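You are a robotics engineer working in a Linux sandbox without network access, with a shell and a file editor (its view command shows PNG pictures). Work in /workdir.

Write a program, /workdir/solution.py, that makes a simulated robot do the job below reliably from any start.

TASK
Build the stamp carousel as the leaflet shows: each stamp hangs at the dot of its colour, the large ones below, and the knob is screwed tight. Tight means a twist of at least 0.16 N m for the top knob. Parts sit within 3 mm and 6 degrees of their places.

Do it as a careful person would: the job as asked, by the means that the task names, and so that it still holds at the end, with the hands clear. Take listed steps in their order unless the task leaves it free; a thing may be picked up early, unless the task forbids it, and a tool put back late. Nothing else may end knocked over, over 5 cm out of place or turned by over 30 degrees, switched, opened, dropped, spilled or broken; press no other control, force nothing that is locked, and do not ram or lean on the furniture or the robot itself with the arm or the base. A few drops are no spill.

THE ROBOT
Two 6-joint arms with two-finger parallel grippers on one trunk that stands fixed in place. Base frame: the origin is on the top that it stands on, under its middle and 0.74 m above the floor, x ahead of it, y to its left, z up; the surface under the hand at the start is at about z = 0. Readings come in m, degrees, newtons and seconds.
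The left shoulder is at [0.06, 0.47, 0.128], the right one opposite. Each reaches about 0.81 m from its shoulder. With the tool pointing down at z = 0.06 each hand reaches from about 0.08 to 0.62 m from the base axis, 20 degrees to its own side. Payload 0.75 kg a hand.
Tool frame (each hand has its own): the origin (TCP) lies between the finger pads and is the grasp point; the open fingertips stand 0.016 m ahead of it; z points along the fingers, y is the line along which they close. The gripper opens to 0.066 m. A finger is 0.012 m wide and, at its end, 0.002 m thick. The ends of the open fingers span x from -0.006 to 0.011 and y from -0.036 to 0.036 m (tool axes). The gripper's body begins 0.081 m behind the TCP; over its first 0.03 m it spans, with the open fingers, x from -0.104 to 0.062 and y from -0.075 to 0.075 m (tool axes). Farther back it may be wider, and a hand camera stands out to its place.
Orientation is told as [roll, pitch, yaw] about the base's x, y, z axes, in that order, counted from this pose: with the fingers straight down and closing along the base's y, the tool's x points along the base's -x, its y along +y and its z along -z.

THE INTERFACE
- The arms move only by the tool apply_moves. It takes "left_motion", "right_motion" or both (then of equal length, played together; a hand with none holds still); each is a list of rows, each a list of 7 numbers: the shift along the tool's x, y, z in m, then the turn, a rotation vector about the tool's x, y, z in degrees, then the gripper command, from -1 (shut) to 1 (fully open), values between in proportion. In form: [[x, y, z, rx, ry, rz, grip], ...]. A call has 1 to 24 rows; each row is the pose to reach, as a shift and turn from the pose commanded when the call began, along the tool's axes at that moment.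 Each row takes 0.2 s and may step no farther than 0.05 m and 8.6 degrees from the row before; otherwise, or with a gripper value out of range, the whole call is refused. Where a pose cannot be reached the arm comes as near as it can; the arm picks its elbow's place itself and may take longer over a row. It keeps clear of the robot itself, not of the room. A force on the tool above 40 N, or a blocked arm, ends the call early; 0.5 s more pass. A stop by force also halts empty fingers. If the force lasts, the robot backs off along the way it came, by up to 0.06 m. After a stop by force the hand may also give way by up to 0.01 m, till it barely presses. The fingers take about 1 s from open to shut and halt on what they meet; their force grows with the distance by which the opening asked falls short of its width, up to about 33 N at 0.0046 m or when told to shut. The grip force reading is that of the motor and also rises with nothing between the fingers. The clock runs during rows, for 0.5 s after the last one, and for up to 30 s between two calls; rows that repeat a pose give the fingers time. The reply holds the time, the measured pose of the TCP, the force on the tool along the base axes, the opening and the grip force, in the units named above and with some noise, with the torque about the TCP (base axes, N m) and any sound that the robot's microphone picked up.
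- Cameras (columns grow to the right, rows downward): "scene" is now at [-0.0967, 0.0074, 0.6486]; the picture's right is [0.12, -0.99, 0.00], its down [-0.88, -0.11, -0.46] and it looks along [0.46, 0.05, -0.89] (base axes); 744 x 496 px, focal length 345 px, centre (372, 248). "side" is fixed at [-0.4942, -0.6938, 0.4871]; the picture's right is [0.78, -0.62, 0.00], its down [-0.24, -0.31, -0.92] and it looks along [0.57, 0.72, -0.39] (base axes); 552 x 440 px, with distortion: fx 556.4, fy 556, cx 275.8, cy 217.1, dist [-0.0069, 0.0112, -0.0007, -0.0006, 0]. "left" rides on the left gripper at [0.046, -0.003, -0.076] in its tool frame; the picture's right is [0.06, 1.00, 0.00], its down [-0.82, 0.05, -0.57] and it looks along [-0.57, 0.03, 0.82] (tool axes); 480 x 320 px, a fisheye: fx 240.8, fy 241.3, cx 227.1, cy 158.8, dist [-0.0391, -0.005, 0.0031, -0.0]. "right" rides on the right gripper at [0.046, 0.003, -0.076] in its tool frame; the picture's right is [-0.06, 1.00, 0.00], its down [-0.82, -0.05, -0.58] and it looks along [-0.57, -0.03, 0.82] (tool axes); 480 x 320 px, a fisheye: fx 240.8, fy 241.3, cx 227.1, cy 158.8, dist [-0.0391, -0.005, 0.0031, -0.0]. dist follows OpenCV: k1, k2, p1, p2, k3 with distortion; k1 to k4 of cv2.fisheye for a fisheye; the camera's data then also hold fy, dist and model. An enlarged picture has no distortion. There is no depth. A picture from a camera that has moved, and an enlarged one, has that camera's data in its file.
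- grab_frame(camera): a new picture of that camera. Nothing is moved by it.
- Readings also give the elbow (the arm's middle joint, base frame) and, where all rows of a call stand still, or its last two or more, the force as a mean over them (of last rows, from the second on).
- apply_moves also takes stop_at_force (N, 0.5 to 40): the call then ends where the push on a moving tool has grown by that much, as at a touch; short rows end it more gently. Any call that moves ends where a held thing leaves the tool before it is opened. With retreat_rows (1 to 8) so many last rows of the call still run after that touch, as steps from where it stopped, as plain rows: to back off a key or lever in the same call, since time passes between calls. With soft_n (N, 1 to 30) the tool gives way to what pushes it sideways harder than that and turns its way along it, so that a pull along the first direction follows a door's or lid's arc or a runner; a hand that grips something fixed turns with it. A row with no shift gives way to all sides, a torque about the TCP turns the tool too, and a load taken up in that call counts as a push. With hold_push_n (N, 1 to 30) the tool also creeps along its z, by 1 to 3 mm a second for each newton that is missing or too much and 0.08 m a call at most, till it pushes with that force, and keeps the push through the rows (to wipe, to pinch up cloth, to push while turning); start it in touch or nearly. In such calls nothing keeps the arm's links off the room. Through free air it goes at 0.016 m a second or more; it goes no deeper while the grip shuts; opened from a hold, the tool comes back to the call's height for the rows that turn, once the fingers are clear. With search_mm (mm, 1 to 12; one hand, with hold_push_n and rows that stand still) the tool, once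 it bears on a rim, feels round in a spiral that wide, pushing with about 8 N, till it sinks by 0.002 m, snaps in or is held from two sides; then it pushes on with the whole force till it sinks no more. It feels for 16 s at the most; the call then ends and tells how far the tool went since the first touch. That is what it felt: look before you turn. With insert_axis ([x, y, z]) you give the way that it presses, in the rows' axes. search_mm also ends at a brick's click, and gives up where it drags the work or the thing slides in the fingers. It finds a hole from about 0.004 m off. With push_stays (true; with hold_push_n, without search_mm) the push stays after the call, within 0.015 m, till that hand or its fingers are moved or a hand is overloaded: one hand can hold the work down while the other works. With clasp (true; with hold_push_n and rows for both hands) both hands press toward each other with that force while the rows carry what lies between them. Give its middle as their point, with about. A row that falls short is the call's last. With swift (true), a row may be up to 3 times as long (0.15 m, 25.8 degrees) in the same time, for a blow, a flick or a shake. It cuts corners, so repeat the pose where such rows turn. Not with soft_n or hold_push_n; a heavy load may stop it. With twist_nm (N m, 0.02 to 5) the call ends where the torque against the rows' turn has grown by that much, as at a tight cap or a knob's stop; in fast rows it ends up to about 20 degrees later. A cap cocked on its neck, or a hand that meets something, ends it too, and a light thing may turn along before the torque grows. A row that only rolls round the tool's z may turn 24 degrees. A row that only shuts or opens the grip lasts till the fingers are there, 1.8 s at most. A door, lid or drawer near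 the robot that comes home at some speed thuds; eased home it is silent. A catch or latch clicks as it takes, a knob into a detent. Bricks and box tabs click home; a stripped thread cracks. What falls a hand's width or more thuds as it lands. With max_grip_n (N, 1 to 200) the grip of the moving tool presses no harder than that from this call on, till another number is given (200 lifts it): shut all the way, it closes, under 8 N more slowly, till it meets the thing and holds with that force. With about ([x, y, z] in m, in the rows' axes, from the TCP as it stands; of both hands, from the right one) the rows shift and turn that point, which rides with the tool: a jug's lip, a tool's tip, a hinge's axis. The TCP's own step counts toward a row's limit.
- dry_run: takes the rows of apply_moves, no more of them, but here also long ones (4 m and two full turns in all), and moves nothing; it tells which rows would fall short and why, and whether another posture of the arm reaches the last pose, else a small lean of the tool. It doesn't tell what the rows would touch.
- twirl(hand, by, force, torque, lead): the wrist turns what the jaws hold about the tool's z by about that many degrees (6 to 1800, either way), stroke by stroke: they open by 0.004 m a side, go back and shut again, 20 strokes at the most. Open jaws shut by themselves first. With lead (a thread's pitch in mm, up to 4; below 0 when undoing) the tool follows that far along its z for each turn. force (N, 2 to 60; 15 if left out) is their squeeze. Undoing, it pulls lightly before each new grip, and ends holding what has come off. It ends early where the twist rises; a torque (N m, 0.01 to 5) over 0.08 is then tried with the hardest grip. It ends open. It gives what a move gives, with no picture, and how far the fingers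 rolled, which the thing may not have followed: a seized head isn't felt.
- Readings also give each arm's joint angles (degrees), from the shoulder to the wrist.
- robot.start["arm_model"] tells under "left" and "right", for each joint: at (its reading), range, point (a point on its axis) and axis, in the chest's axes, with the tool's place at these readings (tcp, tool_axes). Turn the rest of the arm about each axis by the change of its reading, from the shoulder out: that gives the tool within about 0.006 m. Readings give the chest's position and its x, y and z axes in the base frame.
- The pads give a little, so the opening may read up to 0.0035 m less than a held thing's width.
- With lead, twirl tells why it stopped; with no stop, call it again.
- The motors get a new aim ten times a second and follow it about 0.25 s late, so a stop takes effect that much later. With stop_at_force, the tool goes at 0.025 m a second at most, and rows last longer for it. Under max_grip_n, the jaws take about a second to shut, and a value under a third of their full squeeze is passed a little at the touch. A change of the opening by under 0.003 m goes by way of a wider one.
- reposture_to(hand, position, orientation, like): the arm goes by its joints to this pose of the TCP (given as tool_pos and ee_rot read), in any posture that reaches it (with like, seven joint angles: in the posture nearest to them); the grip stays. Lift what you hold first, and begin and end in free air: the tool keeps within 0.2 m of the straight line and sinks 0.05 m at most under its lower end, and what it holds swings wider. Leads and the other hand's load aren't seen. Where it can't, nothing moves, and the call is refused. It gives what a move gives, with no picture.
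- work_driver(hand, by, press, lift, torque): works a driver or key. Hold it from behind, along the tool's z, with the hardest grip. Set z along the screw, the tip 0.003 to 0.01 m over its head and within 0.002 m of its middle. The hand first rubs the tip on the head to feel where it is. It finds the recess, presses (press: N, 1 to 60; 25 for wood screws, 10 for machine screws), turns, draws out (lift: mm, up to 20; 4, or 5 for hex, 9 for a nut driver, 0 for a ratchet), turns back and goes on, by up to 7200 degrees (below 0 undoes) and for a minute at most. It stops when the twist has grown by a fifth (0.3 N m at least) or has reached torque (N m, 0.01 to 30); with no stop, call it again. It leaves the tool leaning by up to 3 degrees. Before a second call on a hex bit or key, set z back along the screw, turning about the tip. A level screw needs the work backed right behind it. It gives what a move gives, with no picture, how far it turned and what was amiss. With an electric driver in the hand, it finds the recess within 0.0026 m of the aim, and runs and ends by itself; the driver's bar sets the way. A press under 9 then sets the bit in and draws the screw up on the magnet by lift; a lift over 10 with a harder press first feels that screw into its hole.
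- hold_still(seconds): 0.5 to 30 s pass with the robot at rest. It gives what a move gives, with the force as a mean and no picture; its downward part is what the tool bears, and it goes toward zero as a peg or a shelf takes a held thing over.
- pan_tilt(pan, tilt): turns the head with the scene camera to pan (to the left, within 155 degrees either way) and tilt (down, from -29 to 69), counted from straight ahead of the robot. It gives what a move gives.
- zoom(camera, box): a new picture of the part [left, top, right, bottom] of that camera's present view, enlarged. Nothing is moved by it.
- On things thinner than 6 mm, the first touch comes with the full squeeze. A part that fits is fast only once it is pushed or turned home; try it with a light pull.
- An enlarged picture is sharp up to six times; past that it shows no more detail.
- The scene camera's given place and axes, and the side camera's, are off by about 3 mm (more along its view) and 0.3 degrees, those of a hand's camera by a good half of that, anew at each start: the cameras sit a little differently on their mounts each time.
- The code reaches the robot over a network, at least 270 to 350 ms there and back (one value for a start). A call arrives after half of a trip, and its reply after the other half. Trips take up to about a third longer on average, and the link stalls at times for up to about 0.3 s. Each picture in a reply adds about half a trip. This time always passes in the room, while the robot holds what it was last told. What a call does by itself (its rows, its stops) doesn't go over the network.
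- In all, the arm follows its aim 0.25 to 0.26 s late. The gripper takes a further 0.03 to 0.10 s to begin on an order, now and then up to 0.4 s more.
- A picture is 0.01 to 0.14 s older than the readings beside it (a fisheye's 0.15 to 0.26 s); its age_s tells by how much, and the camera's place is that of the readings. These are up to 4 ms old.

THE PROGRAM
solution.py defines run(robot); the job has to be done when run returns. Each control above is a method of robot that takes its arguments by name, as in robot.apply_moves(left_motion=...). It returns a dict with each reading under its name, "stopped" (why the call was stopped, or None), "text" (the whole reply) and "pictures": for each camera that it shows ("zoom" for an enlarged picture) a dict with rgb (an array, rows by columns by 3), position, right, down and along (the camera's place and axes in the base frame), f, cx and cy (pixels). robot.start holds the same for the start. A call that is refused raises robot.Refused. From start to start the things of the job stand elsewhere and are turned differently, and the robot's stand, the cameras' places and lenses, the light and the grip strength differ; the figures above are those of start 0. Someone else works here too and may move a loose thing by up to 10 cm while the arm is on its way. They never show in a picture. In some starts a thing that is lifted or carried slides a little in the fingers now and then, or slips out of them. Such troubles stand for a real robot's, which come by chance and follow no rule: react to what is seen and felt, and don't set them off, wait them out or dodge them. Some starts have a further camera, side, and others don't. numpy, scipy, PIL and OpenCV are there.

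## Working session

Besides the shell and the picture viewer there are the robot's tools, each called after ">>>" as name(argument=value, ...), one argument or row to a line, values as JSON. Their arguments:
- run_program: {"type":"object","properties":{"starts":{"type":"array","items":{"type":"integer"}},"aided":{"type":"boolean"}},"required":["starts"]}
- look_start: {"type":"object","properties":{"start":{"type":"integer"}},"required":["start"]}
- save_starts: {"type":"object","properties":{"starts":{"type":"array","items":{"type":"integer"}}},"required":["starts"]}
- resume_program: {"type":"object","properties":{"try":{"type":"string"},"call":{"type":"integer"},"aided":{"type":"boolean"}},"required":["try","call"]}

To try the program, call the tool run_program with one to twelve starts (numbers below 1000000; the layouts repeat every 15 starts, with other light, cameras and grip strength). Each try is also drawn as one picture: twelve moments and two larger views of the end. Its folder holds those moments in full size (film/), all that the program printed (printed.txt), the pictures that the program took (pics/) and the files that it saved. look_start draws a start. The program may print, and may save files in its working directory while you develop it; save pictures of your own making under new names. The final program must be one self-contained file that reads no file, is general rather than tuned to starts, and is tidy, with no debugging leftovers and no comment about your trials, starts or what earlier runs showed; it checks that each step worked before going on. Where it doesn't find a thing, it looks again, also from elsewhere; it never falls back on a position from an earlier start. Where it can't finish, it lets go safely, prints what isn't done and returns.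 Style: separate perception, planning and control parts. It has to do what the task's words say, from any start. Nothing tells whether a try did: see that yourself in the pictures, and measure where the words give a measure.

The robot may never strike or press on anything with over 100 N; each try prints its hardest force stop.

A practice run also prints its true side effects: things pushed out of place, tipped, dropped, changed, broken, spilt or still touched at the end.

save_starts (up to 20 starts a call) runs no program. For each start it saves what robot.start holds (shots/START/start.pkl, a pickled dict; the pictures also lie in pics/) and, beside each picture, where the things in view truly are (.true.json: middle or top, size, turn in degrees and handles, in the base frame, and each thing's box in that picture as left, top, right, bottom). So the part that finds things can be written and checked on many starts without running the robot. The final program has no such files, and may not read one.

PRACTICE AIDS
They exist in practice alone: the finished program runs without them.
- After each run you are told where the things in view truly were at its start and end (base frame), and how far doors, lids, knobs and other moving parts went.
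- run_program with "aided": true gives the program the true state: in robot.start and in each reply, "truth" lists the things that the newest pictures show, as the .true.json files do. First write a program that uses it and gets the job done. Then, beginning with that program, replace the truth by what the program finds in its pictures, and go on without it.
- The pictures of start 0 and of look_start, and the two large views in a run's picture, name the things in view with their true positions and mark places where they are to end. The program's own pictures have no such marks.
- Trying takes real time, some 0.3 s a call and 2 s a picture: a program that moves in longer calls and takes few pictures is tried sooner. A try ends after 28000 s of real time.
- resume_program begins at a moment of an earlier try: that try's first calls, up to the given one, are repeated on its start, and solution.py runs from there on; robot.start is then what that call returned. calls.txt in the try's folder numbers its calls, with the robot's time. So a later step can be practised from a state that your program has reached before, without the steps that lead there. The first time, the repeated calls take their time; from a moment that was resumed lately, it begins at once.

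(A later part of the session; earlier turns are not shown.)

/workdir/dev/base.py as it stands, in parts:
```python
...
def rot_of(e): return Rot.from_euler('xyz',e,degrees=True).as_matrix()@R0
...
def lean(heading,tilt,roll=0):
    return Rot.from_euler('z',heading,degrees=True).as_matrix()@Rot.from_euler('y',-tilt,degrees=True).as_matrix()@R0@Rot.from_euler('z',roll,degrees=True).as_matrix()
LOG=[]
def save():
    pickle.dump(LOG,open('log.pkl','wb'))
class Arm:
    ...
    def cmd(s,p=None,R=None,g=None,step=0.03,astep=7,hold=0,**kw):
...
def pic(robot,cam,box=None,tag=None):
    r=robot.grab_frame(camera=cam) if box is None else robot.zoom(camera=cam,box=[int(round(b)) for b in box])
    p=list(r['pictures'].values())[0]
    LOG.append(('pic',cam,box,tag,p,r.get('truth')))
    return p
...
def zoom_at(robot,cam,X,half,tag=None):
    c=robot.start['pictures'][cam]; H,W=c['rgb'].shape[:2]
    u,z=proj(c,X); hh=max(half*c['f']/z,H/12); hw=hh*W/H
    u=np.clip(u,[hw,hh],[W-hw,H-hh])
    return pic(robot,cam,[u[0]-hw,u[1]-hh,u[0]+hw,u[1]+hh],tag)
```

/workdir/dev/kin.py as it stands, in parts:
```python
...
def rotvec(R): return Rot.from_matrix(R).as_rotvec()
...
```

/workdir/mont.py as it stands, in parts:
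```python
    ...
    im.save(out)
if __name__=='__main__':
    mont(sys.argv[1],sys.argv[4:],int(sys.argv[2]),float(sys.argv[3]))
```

```bash
cd /workdir; cat > dev/an1.py <<'E'
import sys; sys.path.insert(0,'dev')
from base import *; from kin import *
np.set_printoptions(suppress=True,linewidth=200,precision=2)
s=0
L=pickle.load(open(f'runs/004_start{s}/log.pkl','rb')); st=pickle.load(open(f'shots/{s}/start.pkl','rb'))
M=[e for e in L if e[0]!='pic']
for i,e in enumerate(M):
    r=e[4]; h=e[1]
    if i%6==0 and i<48 or 47<i<56: print(i,h,r['clock'],r['left_tool_pos'],r['left_ee_rot'],e[2]*1e3,(np.array(r[h+'_tool_pos'])-e[2])*1e3,np.degrees(rotvec(rot_of(r[h+'_ee_rot'])@e[3].T)),r['stopped'])
keys=set()
for e in M: keys|=set(e[4])
print(keys-set(st))
print(M[48][4]['text'][-600:])
E
python3 dev/an1.py
```

```text
0 right 3.8 [0.3951, 0.4704, 0.2028] [0.1, 0.9, -0.2] [ 200. -300.  220.] [1.8 1.8 1.8] [-0.31 -0.52 -0.6 ] None
6 right 22.0 [0.3953, 0.4704, 0.203] [0.1, 0.9, -0.2] [  60.69 -241.97  177.53] [ 1.31 -1.43 -4.33] [-0.77 -0.85  0.02] None
12 right 39.4 [0.3953, 0.4705, 0.2029] [0.1, 0.9, -0.2] [ 138.59 -241.62  185.59] [ 1.01 -0.88 -0.39] [-0.61 -0.77  0.05] None
18 right 55.3 [0.3953, 0.4705, 0.2029] [0.1, 1.0, -0.2] [  63.04 -302.29  182.45] [ 0.66 -1.31 -2.55] [-0.47 -0.98  0.03] None
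24 right 74.5 [0.3953, 0.4705, 0.2028] [0.1, 1.0, -0.2] [ 158.27 -228.57  145.66] [ 1.73 -1.53 -0.76] [-0.74 -0.67  0.11] None
30 right 93.9 [0.3953, 0.4705, 0.2028] [0.1, 1.0, -0.2] [ 159.58 -220.59  143.86] [ 1.42 -1.71 -2.26] [-0.76 -0.62  0.05] None
36 right 107.0 [0.3953, 0.4705, 0.2028] [0.1, 1.0, -0.2] [ 152.83 -108.35  151.75] [-0.63 -4.45 -4.95] [-1.13 -0.46  0.01] None
42 right 119.7 [0.3953, 0.4705, 0.2028] [0.1, 1.0, -0.2] [ 149.93 -111.72  147.8 ] [ 2.07 -0.08 -4.4 ] [-0.84 -0.52  0.  ] None
48 right 133.7 [0.3953, 0.4705, 0.2028] [0.1, 1.0, -0.2] [ 200. -300.  220.] [-4.   0.2 -4.9] [-0.83 -0.21  0.  ] None
49 right 136.1 [0.3953, 0.4705, 0.2028] [0.1, 1.0, -0.2] [ 362.6 -379.1  303.2] [-3.6  0.5 -2. ] [-0.2  0.1  0.9] None
50 left 138.7 [0.2021, 0.2983, 0.2182] [0.5, 0.0, -49.8] [200. 300. 220.] [ 2.1 -1.7 -1.8] [ 0.32 -0.38  0.2 ] None
51 left 140.5 [0.2152, 0.2662, 0.1392] [-2.2, 9.2, -54.2] [212.99 264.26 136.57] [2.21 1.94 2.63] [ 0.36 -1.    0.6 ] None
52 left 143.9 [0.0622, 0.2635, 0.1269] [1.0, 0.7, -110.8] [ 57.56 262.8  130.87] [ 4.64  0.7  -3.97] [ 0.87 -1.01  0.79] None
53 left 147.2 [0.0612, 0.2648, 0.1266] [1.2, 0.6, -111.4] [ 57.56 262.8  130.87] [ 3.64  2.   -4.27] [ 0.7  -1.17  0.19] None
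54 left 149.5 [0.1437, 0.3157, 0.1531] [0.7, 0.6, -107.0] [145.05 310.98 156.94] [-1.35  4.72 -3.84] [ 1.15 -0.58 -0.31] None
55 left 151.5 [0.1089, 0.3371, 0.1639] [0.6, -3.9, -94.0] [ 60.24 358.12 178.25] [ 48.66 -21.02 -14.35] [ 6.59 -2.44 -6.49] stopped in row 4 (left hand): the arm was blocked (upper arm on something outside); the commanded pose is now the measured one
{'stopped in row 4 (left hand)', 'the left upper arm leant on something, up to 7 N', 'the left upper arm leant on something, up to 35 N', 'stops so far', 'truth', "left joints allow a turn about the tool's z of", 'the left upper arm leant on something, up to 98 N', "right joints allow a turn about the tool's z of", 'hardest press of base, trunk or arm so far'}
left_grasp_force: 0.0
left_joint angles: [0.0, -3.7, 0.0, 99.2, -0.1, 85.5, -0.2]
left_elbow: [0.1, 0.4701, 0.431]
right_tool_pos: [0.196, -0.2998, 0.2151]
right_ee_rot: [-0.7, 0.5, 50.0]
right_wrist_force: [-0.7, 1.4, -4.9]
right_ft_torque: [0.1, 0.02, -0.12]
right_width: 0.066
right_grasp_force: 0.2
right_joint angles: [52.0, -26.4, 0.0, 118.0, -0.7, 89.0, 1.9]
right_elbow: [0.0107, -0.5333, 0.4231]
right joints allow a turn about the tool's z of: [170.0, -170.0]
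chest position: [-0.0, -0.0001, 0.128]
chest axes: [[1.0, 0.0, 0.0], [0.0, 1.0, 0.0], [0.0, 0.0, 1.0]]
head pan, tilt: [6.8, 62.5]
```

```bash
cd /workdir; cat > dev/an1.py <<'E'
import sys; sys.path.insert(0,'dev')
from base import *; from kin import *
np.set_printoptions(suppress=True,linewidth=200,precision=2)
for s in range(3):
    L=pickle.load(open(f'runs/004_start{s}/log.pkl','rb'))
    M=[e for e in L if e[0]=='move']
    for i,e in enumerate(M):
        r=e[4]; h=e[1]
        k=[k for k in r if 'leant' in k]
        if h=='left' and (k or r['stopped'] or r['left_elbow'][1]>0.60): print(s,r['left_elbow'],r['left_joint angles'][:4],r['left_tool_pos'],[x[-6:] for x in k],bool(r['stopped']))
    print('right min',min(e[4]['right_elbow'][1] for e in M))
E
python3 dev/an1.py
```

```text
0 [-0.0029, 0.6292, 0.3818] [68.2, -45.2, 0.0, 138.7] [0.1089, 0.3371, 0.1639] ['o 98 N'] True
0 [0.0148, 0.571, 0.4131] [66.0, -32.3, 0.0, 147.9] [0.1399, 0.264, 0.0937] ['to 7 N'] False
0 [0.038, 0.6321, 0.3859] [82.1, -43.6, 0.0, 141.7] [0.0864, 0.3386, 0.1449] [] False
right min -0.634
1 [-0.004, 0.6249, 0.384] [67.5, -44.5, 0.0, 138.7] [0.1093, 0.3344, 0.1629] [' 118 N'] True
1 [0.0361, 0.63, 0.387] [81.6, -43.2, 0.0, 141.3] [0.0867, 0.3338, 0.1461] [] False
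right min -0.6333
2 [0.0009, 0.6349, 0.3789] [70.5, -46.2, 0.0, 138.8] [0.1011, 0.3362, 0.1663] ['o 87 N'] True
2 [0.0172, 0.5779, 0.411] [68.4, -33.5, 0.0, 148.0] [0.1314, 0.2587, 0.0985] ['to 6 N'] False
2 [0.0459, 0.6371, 0.3841] [85.2, -44.4, 0.0, 141.3] [0.0784, 0.3349, 0.1484] [] False
right min -0.632
```

View /workdir/pics/m1.png

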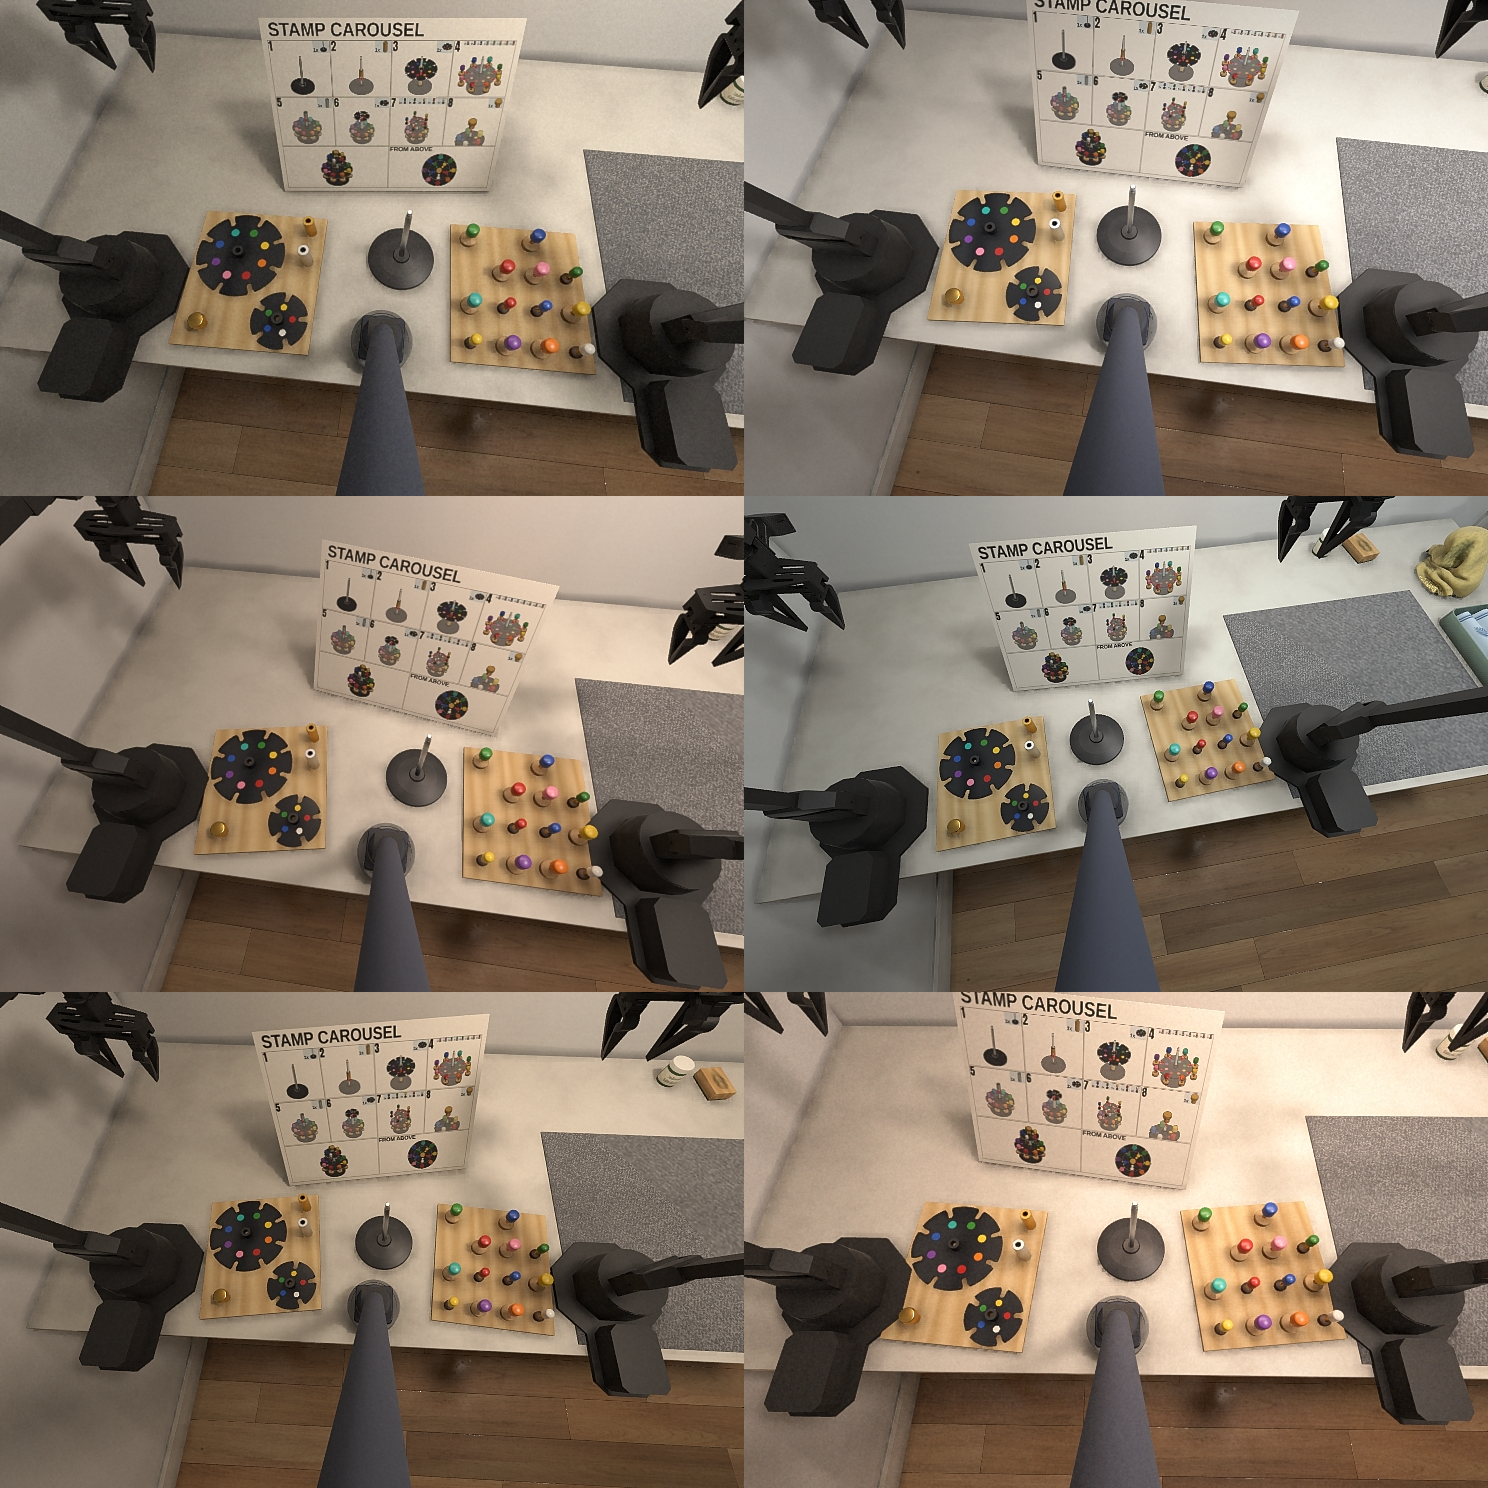

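```bash
cd /workdir; cat > dev/e3.py <<'E'
def hz(robot,A,X,half,tag=None):
    c=robot.start['pictures'][A.hand]
    h=A.hand; p0=np.array(robot.start[h+'_tool_pos']); Rt=rot_of(robot.start[h+'_ee_rot'])
    cp=Rt.T@(c['position']-p0); cR=Rt.T@np.c_[c['right'],c['down'],c['along']]
    d=cR.T@(A.R.T@(np.array(X)-A.p)-cp); th=np.arctan2(np.hypot(d[0],d[1]),d[2])
    u=np.array([c['cx'],c['cy']])+c['f']*th*d[:2]/np.hypot(d[0],d[1]); hh=c['f']*half/np.linalg.norm(d)
    u=np.clip(u,hh,[480-hh,320-hh])
    return pic(robot,h,[u[0]-hh,u[1]-hh,u[0]+hh,u[1]+hh],tag)
def run(robot):
    L=Arm(robot,'left'); R=Arm(robot,'right')
    for cam in ('scene','side'):
        for X,h,t in [([0.144,-0.024,0.17],.02,'top'),([0.144,-0.024,0.015],.055,'foot'),([0.008,-0.2,0.035],.02,'st'),([0.168,0.156,0.035],.02,'sl'),([0.141,0.283,0.018],.085,'lw'),([0.024,0.187,0.018],.055,'sw'),([0.018,0.327,0.02],.02,'knob')]:
            zoom_at(robot,cam,X,h,t)
    pic(robot,'left',[127,58,327,258],'fingers'); pic(robot,'right',[127,58,327,258],'fingers'); pic(robot,'right',[77,8,377,308],'wide'); pic(robot,'right',[27,8,127,108],'corner'); pic(robot,'right')
    L.cmd([0.2,0.3,0.2],lean(-50,0))
    L.cmd([0.19,0.19,0.085],lean(-66,30),hold=2); pic(robot,'left'); hz(robot,L,[0.198,0.158,0.032],0.05,'short')
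    L.cmd([0.135,0.185,0.095],lean(-76,30),hold=2); pic(robot,'left'); hz(robot,L,[0.137,0.155,0.037],0.05,'long')
    L.cmd([0.135,0.06,0.21],lean(-78,30))
    L.cmd([0.14,0.0,0.21],lean(-78,30),hold=2); pic(robot,'left'); hz(robot,L,[0.144,-0.024,0.175],0.035,'top'); pic(robot,'scene'); pic(robot,'side')
    L.cmd([0.135,0.12,0.21],lean(-78,30))
    L.cmd([0.03,0.21,0.1],lean(-97,20))
    L.cmd([0.026,0.20,0.06],lean(-97,30),hold=2); pic(robot,'left'); hz(robot,L,[0.024,0.187,0.018],0.06,'sw')
    L.cmd([0.02,0.29,0.075],lean(-105,0),hold=2); pic(robot,'left'); hz(robot,L,[0.018,0.327,0.02],0.04,'knob')
    L.cmd([0.02,0.29,0.075],lean(-15,0))
    L.cmd([0.02,0.29,0.075],lean(60,10))
    L.cmd([0.01,0.30,0.06],lean(60,25),hold=2); pic(robot,'left'); hz(robot,L,[0.018,0.327,0.02],0.04,'knob')
    for e in LOG:
        if e[0]=='move': print(e[2],e[4]['left_tool_pos'],e[4]['left_joint angles'],e[4]['stopped'])
    save()
E
cat dev/base.py dev/kin.py dev/e3.py > solution.py
```

```text
(no output)
```

>>> run_program(
  starts=[0],
  aided=true,
)

```text
start 0: the program ran to its end; ended at 42 s after 45 calls; force stops 0; side effects: none; picture: runs/005_start0/film.png
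truly, at the start (base frame, m): carousel foot middle [0.144, -0.024, 0.09], turned -67.0 degrees; short sleeve middle [0.198, 0.158, 0.032], turned -89.0 degrees; large wheel middle [0.141, 0.283, 0.018], turned -64.0 degrees; large stamp middle [0.138, -0.228, 0.035], turned -88.0 degrees; large stamp middle [0.01, -0.291, 0.035], turned -88.0 degrees; large stamp middle [0.077, -0.347, 0.035], turned -88.0 degrees; large stamp middle [0.201, -0.168, 0.035], turned -88.0 degrees; large stamp middle [0.071, -0.172, 0.035], turned -88.0 degrees; large stamp middle [0.205, -0.285, 0.035], turned -88.0 degrees; large stamp middle [0.008, -0.232, 0.035], turned -88.0 degrees; large stamp middle [0.14, -0.287, 0.035], turned -88.0 degrees; long sleeve middle [0.137, 0.155, 0.037], turned -89.0 degrees; small wheel middle [0.024, 0.187, 0.018], turned -64.0 degrees; small stamp middle [0.012, -0.349, 0.035], turned -88.0 degrees; small stamp middle [0.073, -0.23, 0.035], turned -88.0 degrees; small stamp middle [0.006, -0.174, 0.035], turned -88.0 degrees
truly, at the end (base frame, m): carousel foot middle [0.144, -0.024, 0.09], turned -67.0 degrees; short sleeve middle [0.198, 0.158, 0.032], turned -89.0 degrees; large wheel middle [0.141, 0.283, 0.018], turned -64.0 degrees; large stamp middle [0.138, -0.228, 0.035], turned -88.0 degrees; large stamp middle [0.01, -0.291, 0.035], turned -88.0 degrees; large stamp middle [0.077, -0.347, 0.035], turned -88.0 degrees; large stamp middle [0.201, -0.168, 0.035], turned -88.0 degrees; large stamp middle [0.071, -0.172, 0.035], turned -88.0 degrees; large stamp middle [0.205, -0.285, 0.035], turned -88.0 degrees; large stamp middle [0.008, -0.232, 0.035], turned -88.0 degrees; large stamp middle [0.14, -0.287, 0.035], turned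 -88.0 degrees; long sleeve middle [0.137, 0.155, 0.037], turned -89.0 degrees; small wheel middle [0.024, 0.187, 0.018], turned -64.0 degrees; small stamp middle [0.012, -0.349, 0.035], turned -88.0 degrees; small stamp middle [0.073, -0.23, 0.035], turned -88.0 degrees; small stamp middle [0.006, -0.174, 0.035], turned -88.0 degrees
[0.2 0.3 0.2] [0.2008, 0.3019, 0.1998] [50.9, -26.1, 0.0, 120.8, -0.9, 85.7, 1.1] None
[0.19  0.19  0.085] [0.1984, 0.1927, 0.0831] [63.2, -17.3, 0.0, 143.2, 1.0, 24.4, -3.6] None
[0.135 0.185 0.095] [0.1399, 0.1869, 0.0879] [74.3, -21.2, 0.0, 145.1, -0.1, 26.7, -2.0] None
[0.135 0.06  0.21 ] [0.1379, 0.0646, 0.202] [80.3, -7.1, 0.0, 108.0, -3.2, 50.4, 3.8] None
[0.14 0.   0.21] [0.1425, 0.0048, 0.2011] [81.1, 3.9, 0.0, 95.2, -3.4, 52.0, 4.3] None
[0.135 0.12  0.21 ] [0.133, 0.1201, 0.2054] [78.9, -17.8, 0.0, 117.8, -1.6, 51.0, 1.1] None
[0.03 0.21 0.1 ] [0.0349, 0.2127, 0.095] [96.1, -24.7, 0.0, 142.9, -1.1, 42.8, -0.1] None
[0.026 0.2   0.06 ] [0.0313, 0.2027, 0.0577] [96.8, -21.6, 0.0, 152.6, -2.8, 19.8, 1.9] None
[0.02  0.29  0.075] [0.0268, 0.2942, 0.0698] [101.9, -25.0, 0.0, 146.3, -1.2, 60.2, -1.9] None
[0.02  0.29  0.075] [0.0246, 0.2943, 0.0701] [102.4, -25.0, 0.0, 146.2, -1.0, 60.2, 87.5] None
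[0.02  0.29  0.075] [0.0248, 0.2938, 0.0709] [105.2, -17.7, 0.0, 141.1, -3.8, 67.2, 166.1] None
[0.01 0.3  0.06] [0.0157, 0.3045, 0.0565] [110.6, -5.7, 0.0, 136.5, -5.0, 74.8, 173.2] None
```

```bash
cd /workdir; cat > dev/ut.py <<'E'
import pickle, numpy as np, cv2
from PIL import Image
def sheet(out,ims,cols=3,h=None):
    if h: ims=[cv2.resize(i,(int(i.shape[1]*h/i.shape[0]),h),interpolation=cv2.INTER_AREA if h<i.shape[0] else cv2.INTER_CUBIC) for i in ims]
    rows=[ims[i:i+cols] for i in range(0,len(ims),cols)]
    W=max(sum(i.shape[1] for i in r) for r in rows); H=sum(max(i.shape[0] for i in r) for r in rows)
    o=np.zeros((H,W,3),np.uint8); y=0
    for r in rows:
        x=0
        for i in r: o[y:y+i.shape[0],x:x+i.shape[1]]=i; x+=i.shape[1]
        y+=max(i.shape[0] for i in r)
    Image.fromarray(o).save(out)
def pics(run): return [e for e in pickle.load(open(f'/workdir/runs/{run}/log.pkl','rb')) if e[0]=='pic']
E
python3 -c "
import sys; sys.path.insert(0,'dev')
from ut import *
P=pics('005_start0')
for i,e in enumerate(P):
    if i>13: print(i,e[1],e[2] and np.round(e[2]),e[3],e[4]['rgb'].shape,e[4]['f'],e[4]['cx'],e[4]['cy'],e[4]['along'])
print({str(t) for e in P for t in e[5] if 'knob' in t['name'] or 'small stamp' in t['name'] or 'leaf' in t['name']})
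print({t['name'] for e in P for t in e[5]})
sheet('pics/a.png',[P[i][4]['rgb'] for i in (14,16,17,20,22,24,28,30,32)],3)
sheet('pics/b.png',[P[i][4]['rgb'] for i in (7,13,23,25,26)],3)
"
```

```text
14 left [127  58 327 258] fingers (480, 480, 3) 500.3 240.1 242.1 [ 0.5616  0.034  -0.8267]
15 right [127  58 327 258] fingers (480, 480, 3) 500.3 240.1 242.1 [ 0.5609 -0.0393 -0.827 ]
16 right [ 77   8 377 308] wide (480, 480, 3) 262.3 240.1 241.7 [ 0.5609 -0.0393 -0.827 ]
17 right [ 27   8 127 108] corner (480, 480, 3) 440.5 679.4 545.9 [ 0.5609 -0.0393 -0.827 ]
18 right None None (320, 480, 3) 240.8 227.1 158.8 [ 0.5609 -0.0393 -0.827 ]
19 left None None (320, 480, 3) 240.8 227.1 158.8 [ 0.4107 -0.8073 -0.4239]
20 left [117.  11. 283. 177.] short (480, 480, 3) 544.5 326.2 435.0 [ 0.4106 -0.8072 -0.4241]
21 left None None (320, 480, 3) 240.8 227.1 158.8 [ 0.2604 -0.8645 -0.43  ]
22 left [123.  10. 291. 177.] long (480, 480, 3) 544.5 304.0 434.7 [ 0.2604 -0.8644 -0.4301]
23 left None None (320, 480, 3) 240.8 227.1 158.8 [ 0.2344 -0.8689 -0.4361]
24 left [149.  62. 281. 194.] top (480, 480, 3) 794.1 286.7 356.6 [ 0.2344 -0.8689 -0.4359]
25 scene None None (496, 744, 3) 345.2 372.0 248.0 [ 0.458   0.0545 -0.8873]
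26 side None None (440, 552, 3) 556.4 275.8 217.1 [ 0.5714  0.7226 -0.3891]
27 left None None (320, 480, 3) 240.8 227.1 158.8 [-0.0635 -0.8994 -0.4326]
28 left [101.   0. 330. 229.] sw (480, 480, 3) 368.5 270.6 347.8 [-0.0635 -0.8993 -0.4328]
29 left None None (320, 480, 3) 240.8 227.1 158.8 [-0.0889 -0.5491 -0.831 ]
30 left [121.   0. 271. 150.] knob (480, 480, 3) 568.9 343.8 500.7 [-0.089  -0.5493 -0.8309]
31 left None None (320, 480, 3) 240.8 227.1 158.8 [ 0.412   0.7721 -0.4837]
32 left [170.  34. 319. 184.] knob (480, 480, 3) 659.4 179.0 406.5 [ 0.412   0.7721 -0.4839]
{"{'name': 'small stamp', 'centre': [0.006, -0.174, 0.035], 'size': [0.02, 0.02, 0.053], 'yaw': -88.0, 'tilt': 0, 'foot_top_z': [0.008, 0.061]}", "{'name': 'small stamp', 'centre': [0.012, -0.349, 0.035], 'size': [0.02, 0.02, 0.053], 'yaw': -88.0, 'tilt': 0, 'foot_top_z': [0.008, 0.061]}", "{'name': 'small stamp', 'centre': [0.073, -0.23, 0.035], 'size': [0.02, 0.02, 0.053], 'yaw': -88.0, 'tilt': 0, 'foot_top_z': [0.008, 0.061]}"}
{'long sleeve', 'short sleeve', 'carousel foot', 'small wheel', 'large wheel', 'small stamp', 'large stamp'}
```

View /workdir/pics/a.png

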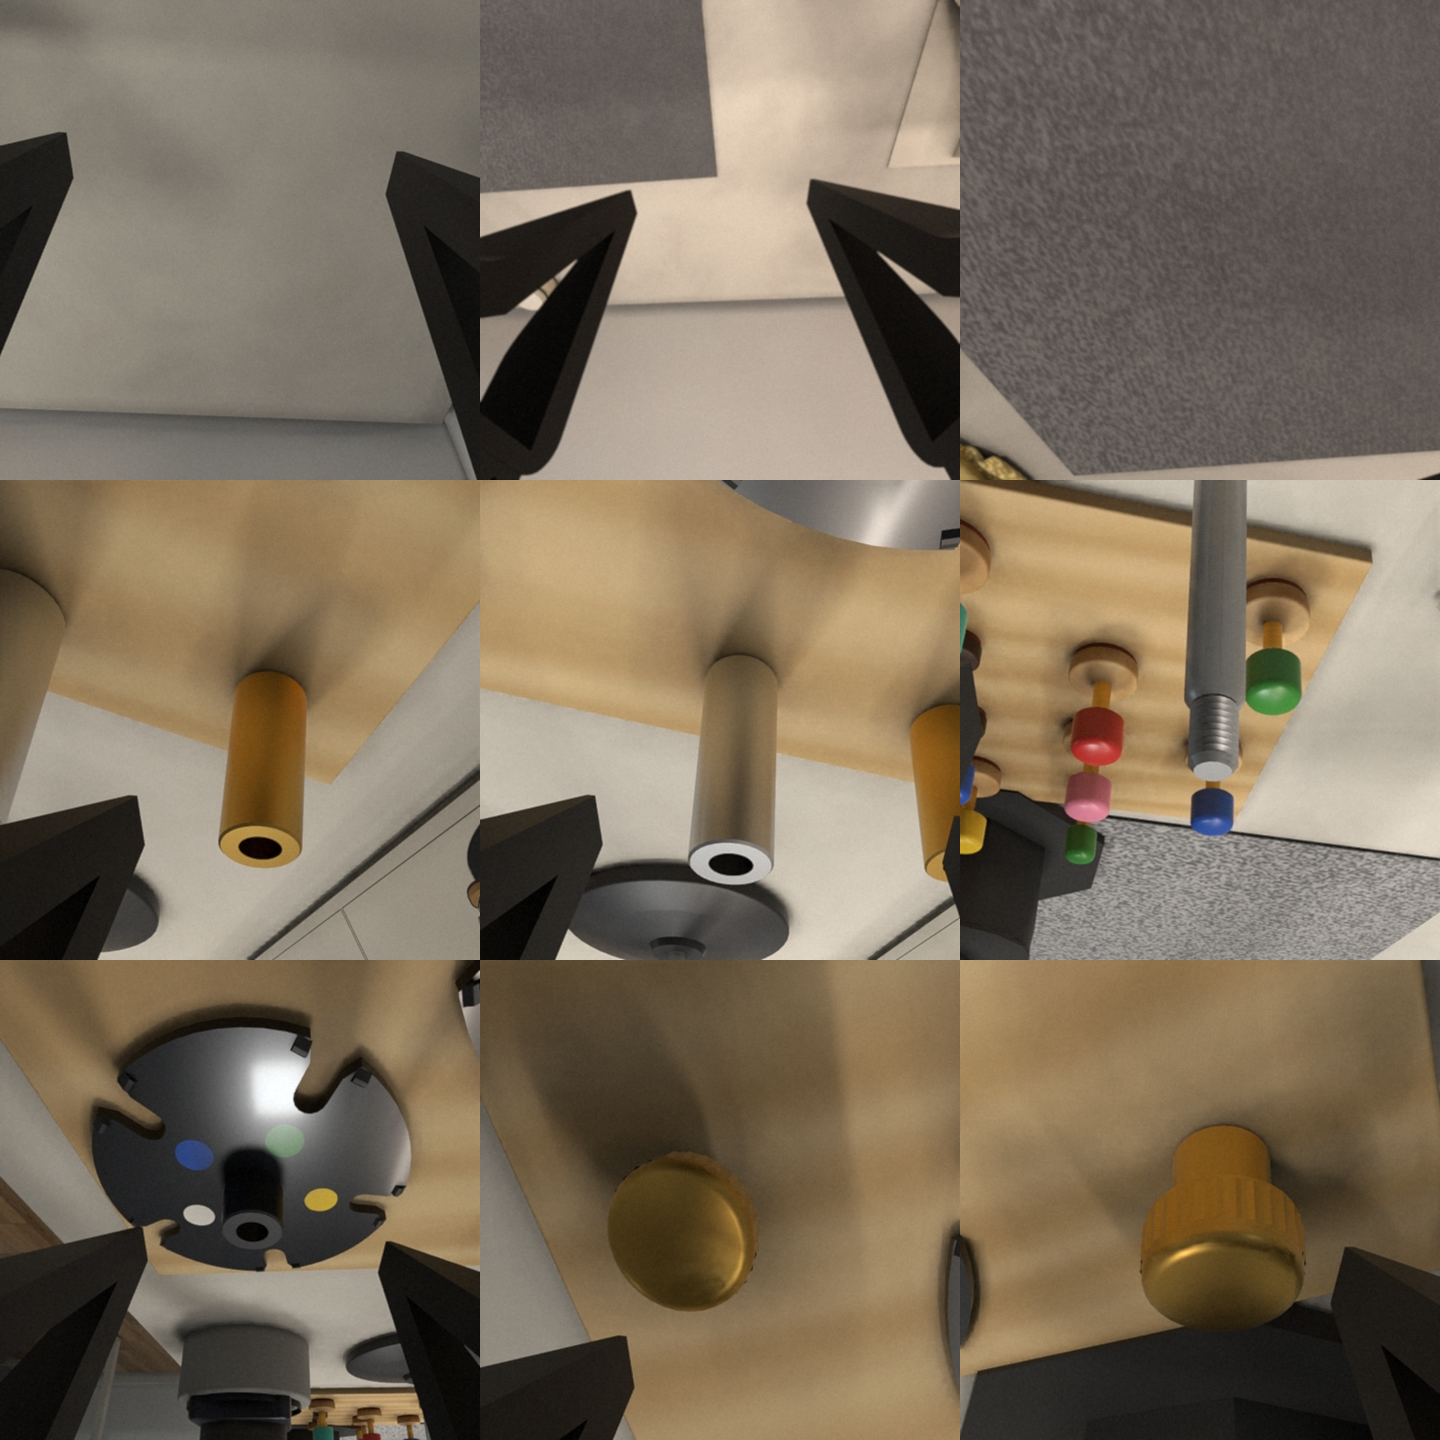

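View /workdir/pics/b.png

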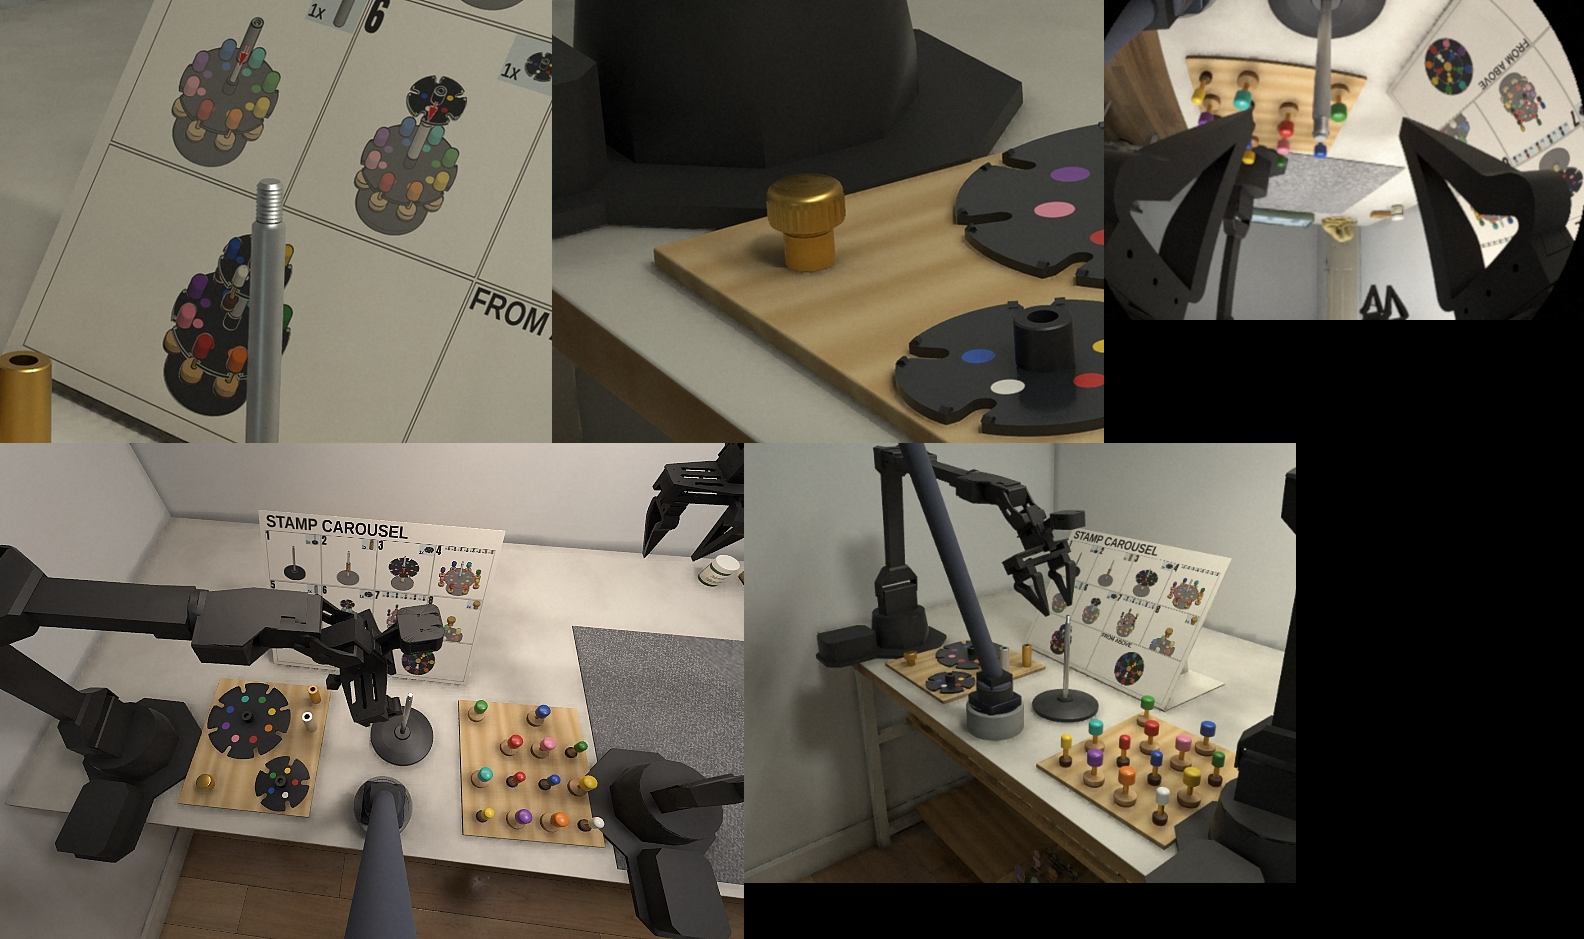

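```bash
cd /workdir; cat > dev/an2.py <<'E'
import sys; sys.path.insert(0,'dev')
from ut import *
P=pics('005_start0')
def proj(c,X):
    d=X-c['position']; z=d@c['along']
    return np.stack([c['cx']+c['f']*(d@c['right'])/z,c['cy']+c['f']*(d@c['down'])/z],-1)
def rect(c,O,e1,e2,a,b,s,grid=10):
    u,v=np.meshgrid(np.arange(a[0],a[1],1/s),np.arange(b[1],b[0],-1/s))
    uv=proj(c,O+(u[...,None]*e1+v[...,None]*e2)*1e-3).astype(np.float32)-0.5
    im=cv2.remap(c['rgb'],uv[...,0],uv[...,1],cv2.INTER_CUBIC); im=(255*(im/255.)**0.6).astype(np.uint8)
    for g in range(int(np.ceil(b[0]/grid))*grid,b[1],grid):
        y=int((b[1]-g)*s); im[y:y+1,::4]=(0,255,255); cv2.putText(im,str(g),(0,y),0,0.4,(0,255,255))
    for g in range(int(np.ceil(a[0]/grid))*grid,a[1],grid): im[::4,int((g-a[0])*s)]=(0,255,255)
    return im
def side(c,O,a,b,s,grid=5):
    O=np.array(O); d=O-c['position']; e1=np.cross(d,[0,0,1]); e1/=np.linalg.norm(e1); print('elev',np.degrees(np.arctan2(-d[2],np.hypot(*d[:2]))))
    return rect(c,O,e1,np.array([0,0,1.]),a,b,s,grid)
if __name__=='__main__':
    ims=[side(P[9][4],[0.008,-0.232,0.008],(-25,25),(-15,65),8),side(P[9][4],[0.006,-0.174,0.008],(-20,20),(-15,65),8),side(P[13][4],[0.016,0.325,0.008],(-28,28),(-15,65),8),side(P[7][4],[0.144,-0.024,0],(-15,15),(120,200),8),
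      side(P[8][4],[0.144,-0.024,0],(-70,70),(-40,80),4,10),rect(P[4][4],np.array([0.141,0.283,0.012]),np.array([0,-1.,0]),np.array([1.,0,0]),(-90,90),(-30,90),4)]
    sheet('pics/a.png',ims,4)
E
python3 dev/an2.py
```

```text
elev 35.07791172877688
elev 33.58979966483565
elev 22.80579915805742
elev 27.766821574290436
elev 27.766821574290436
```

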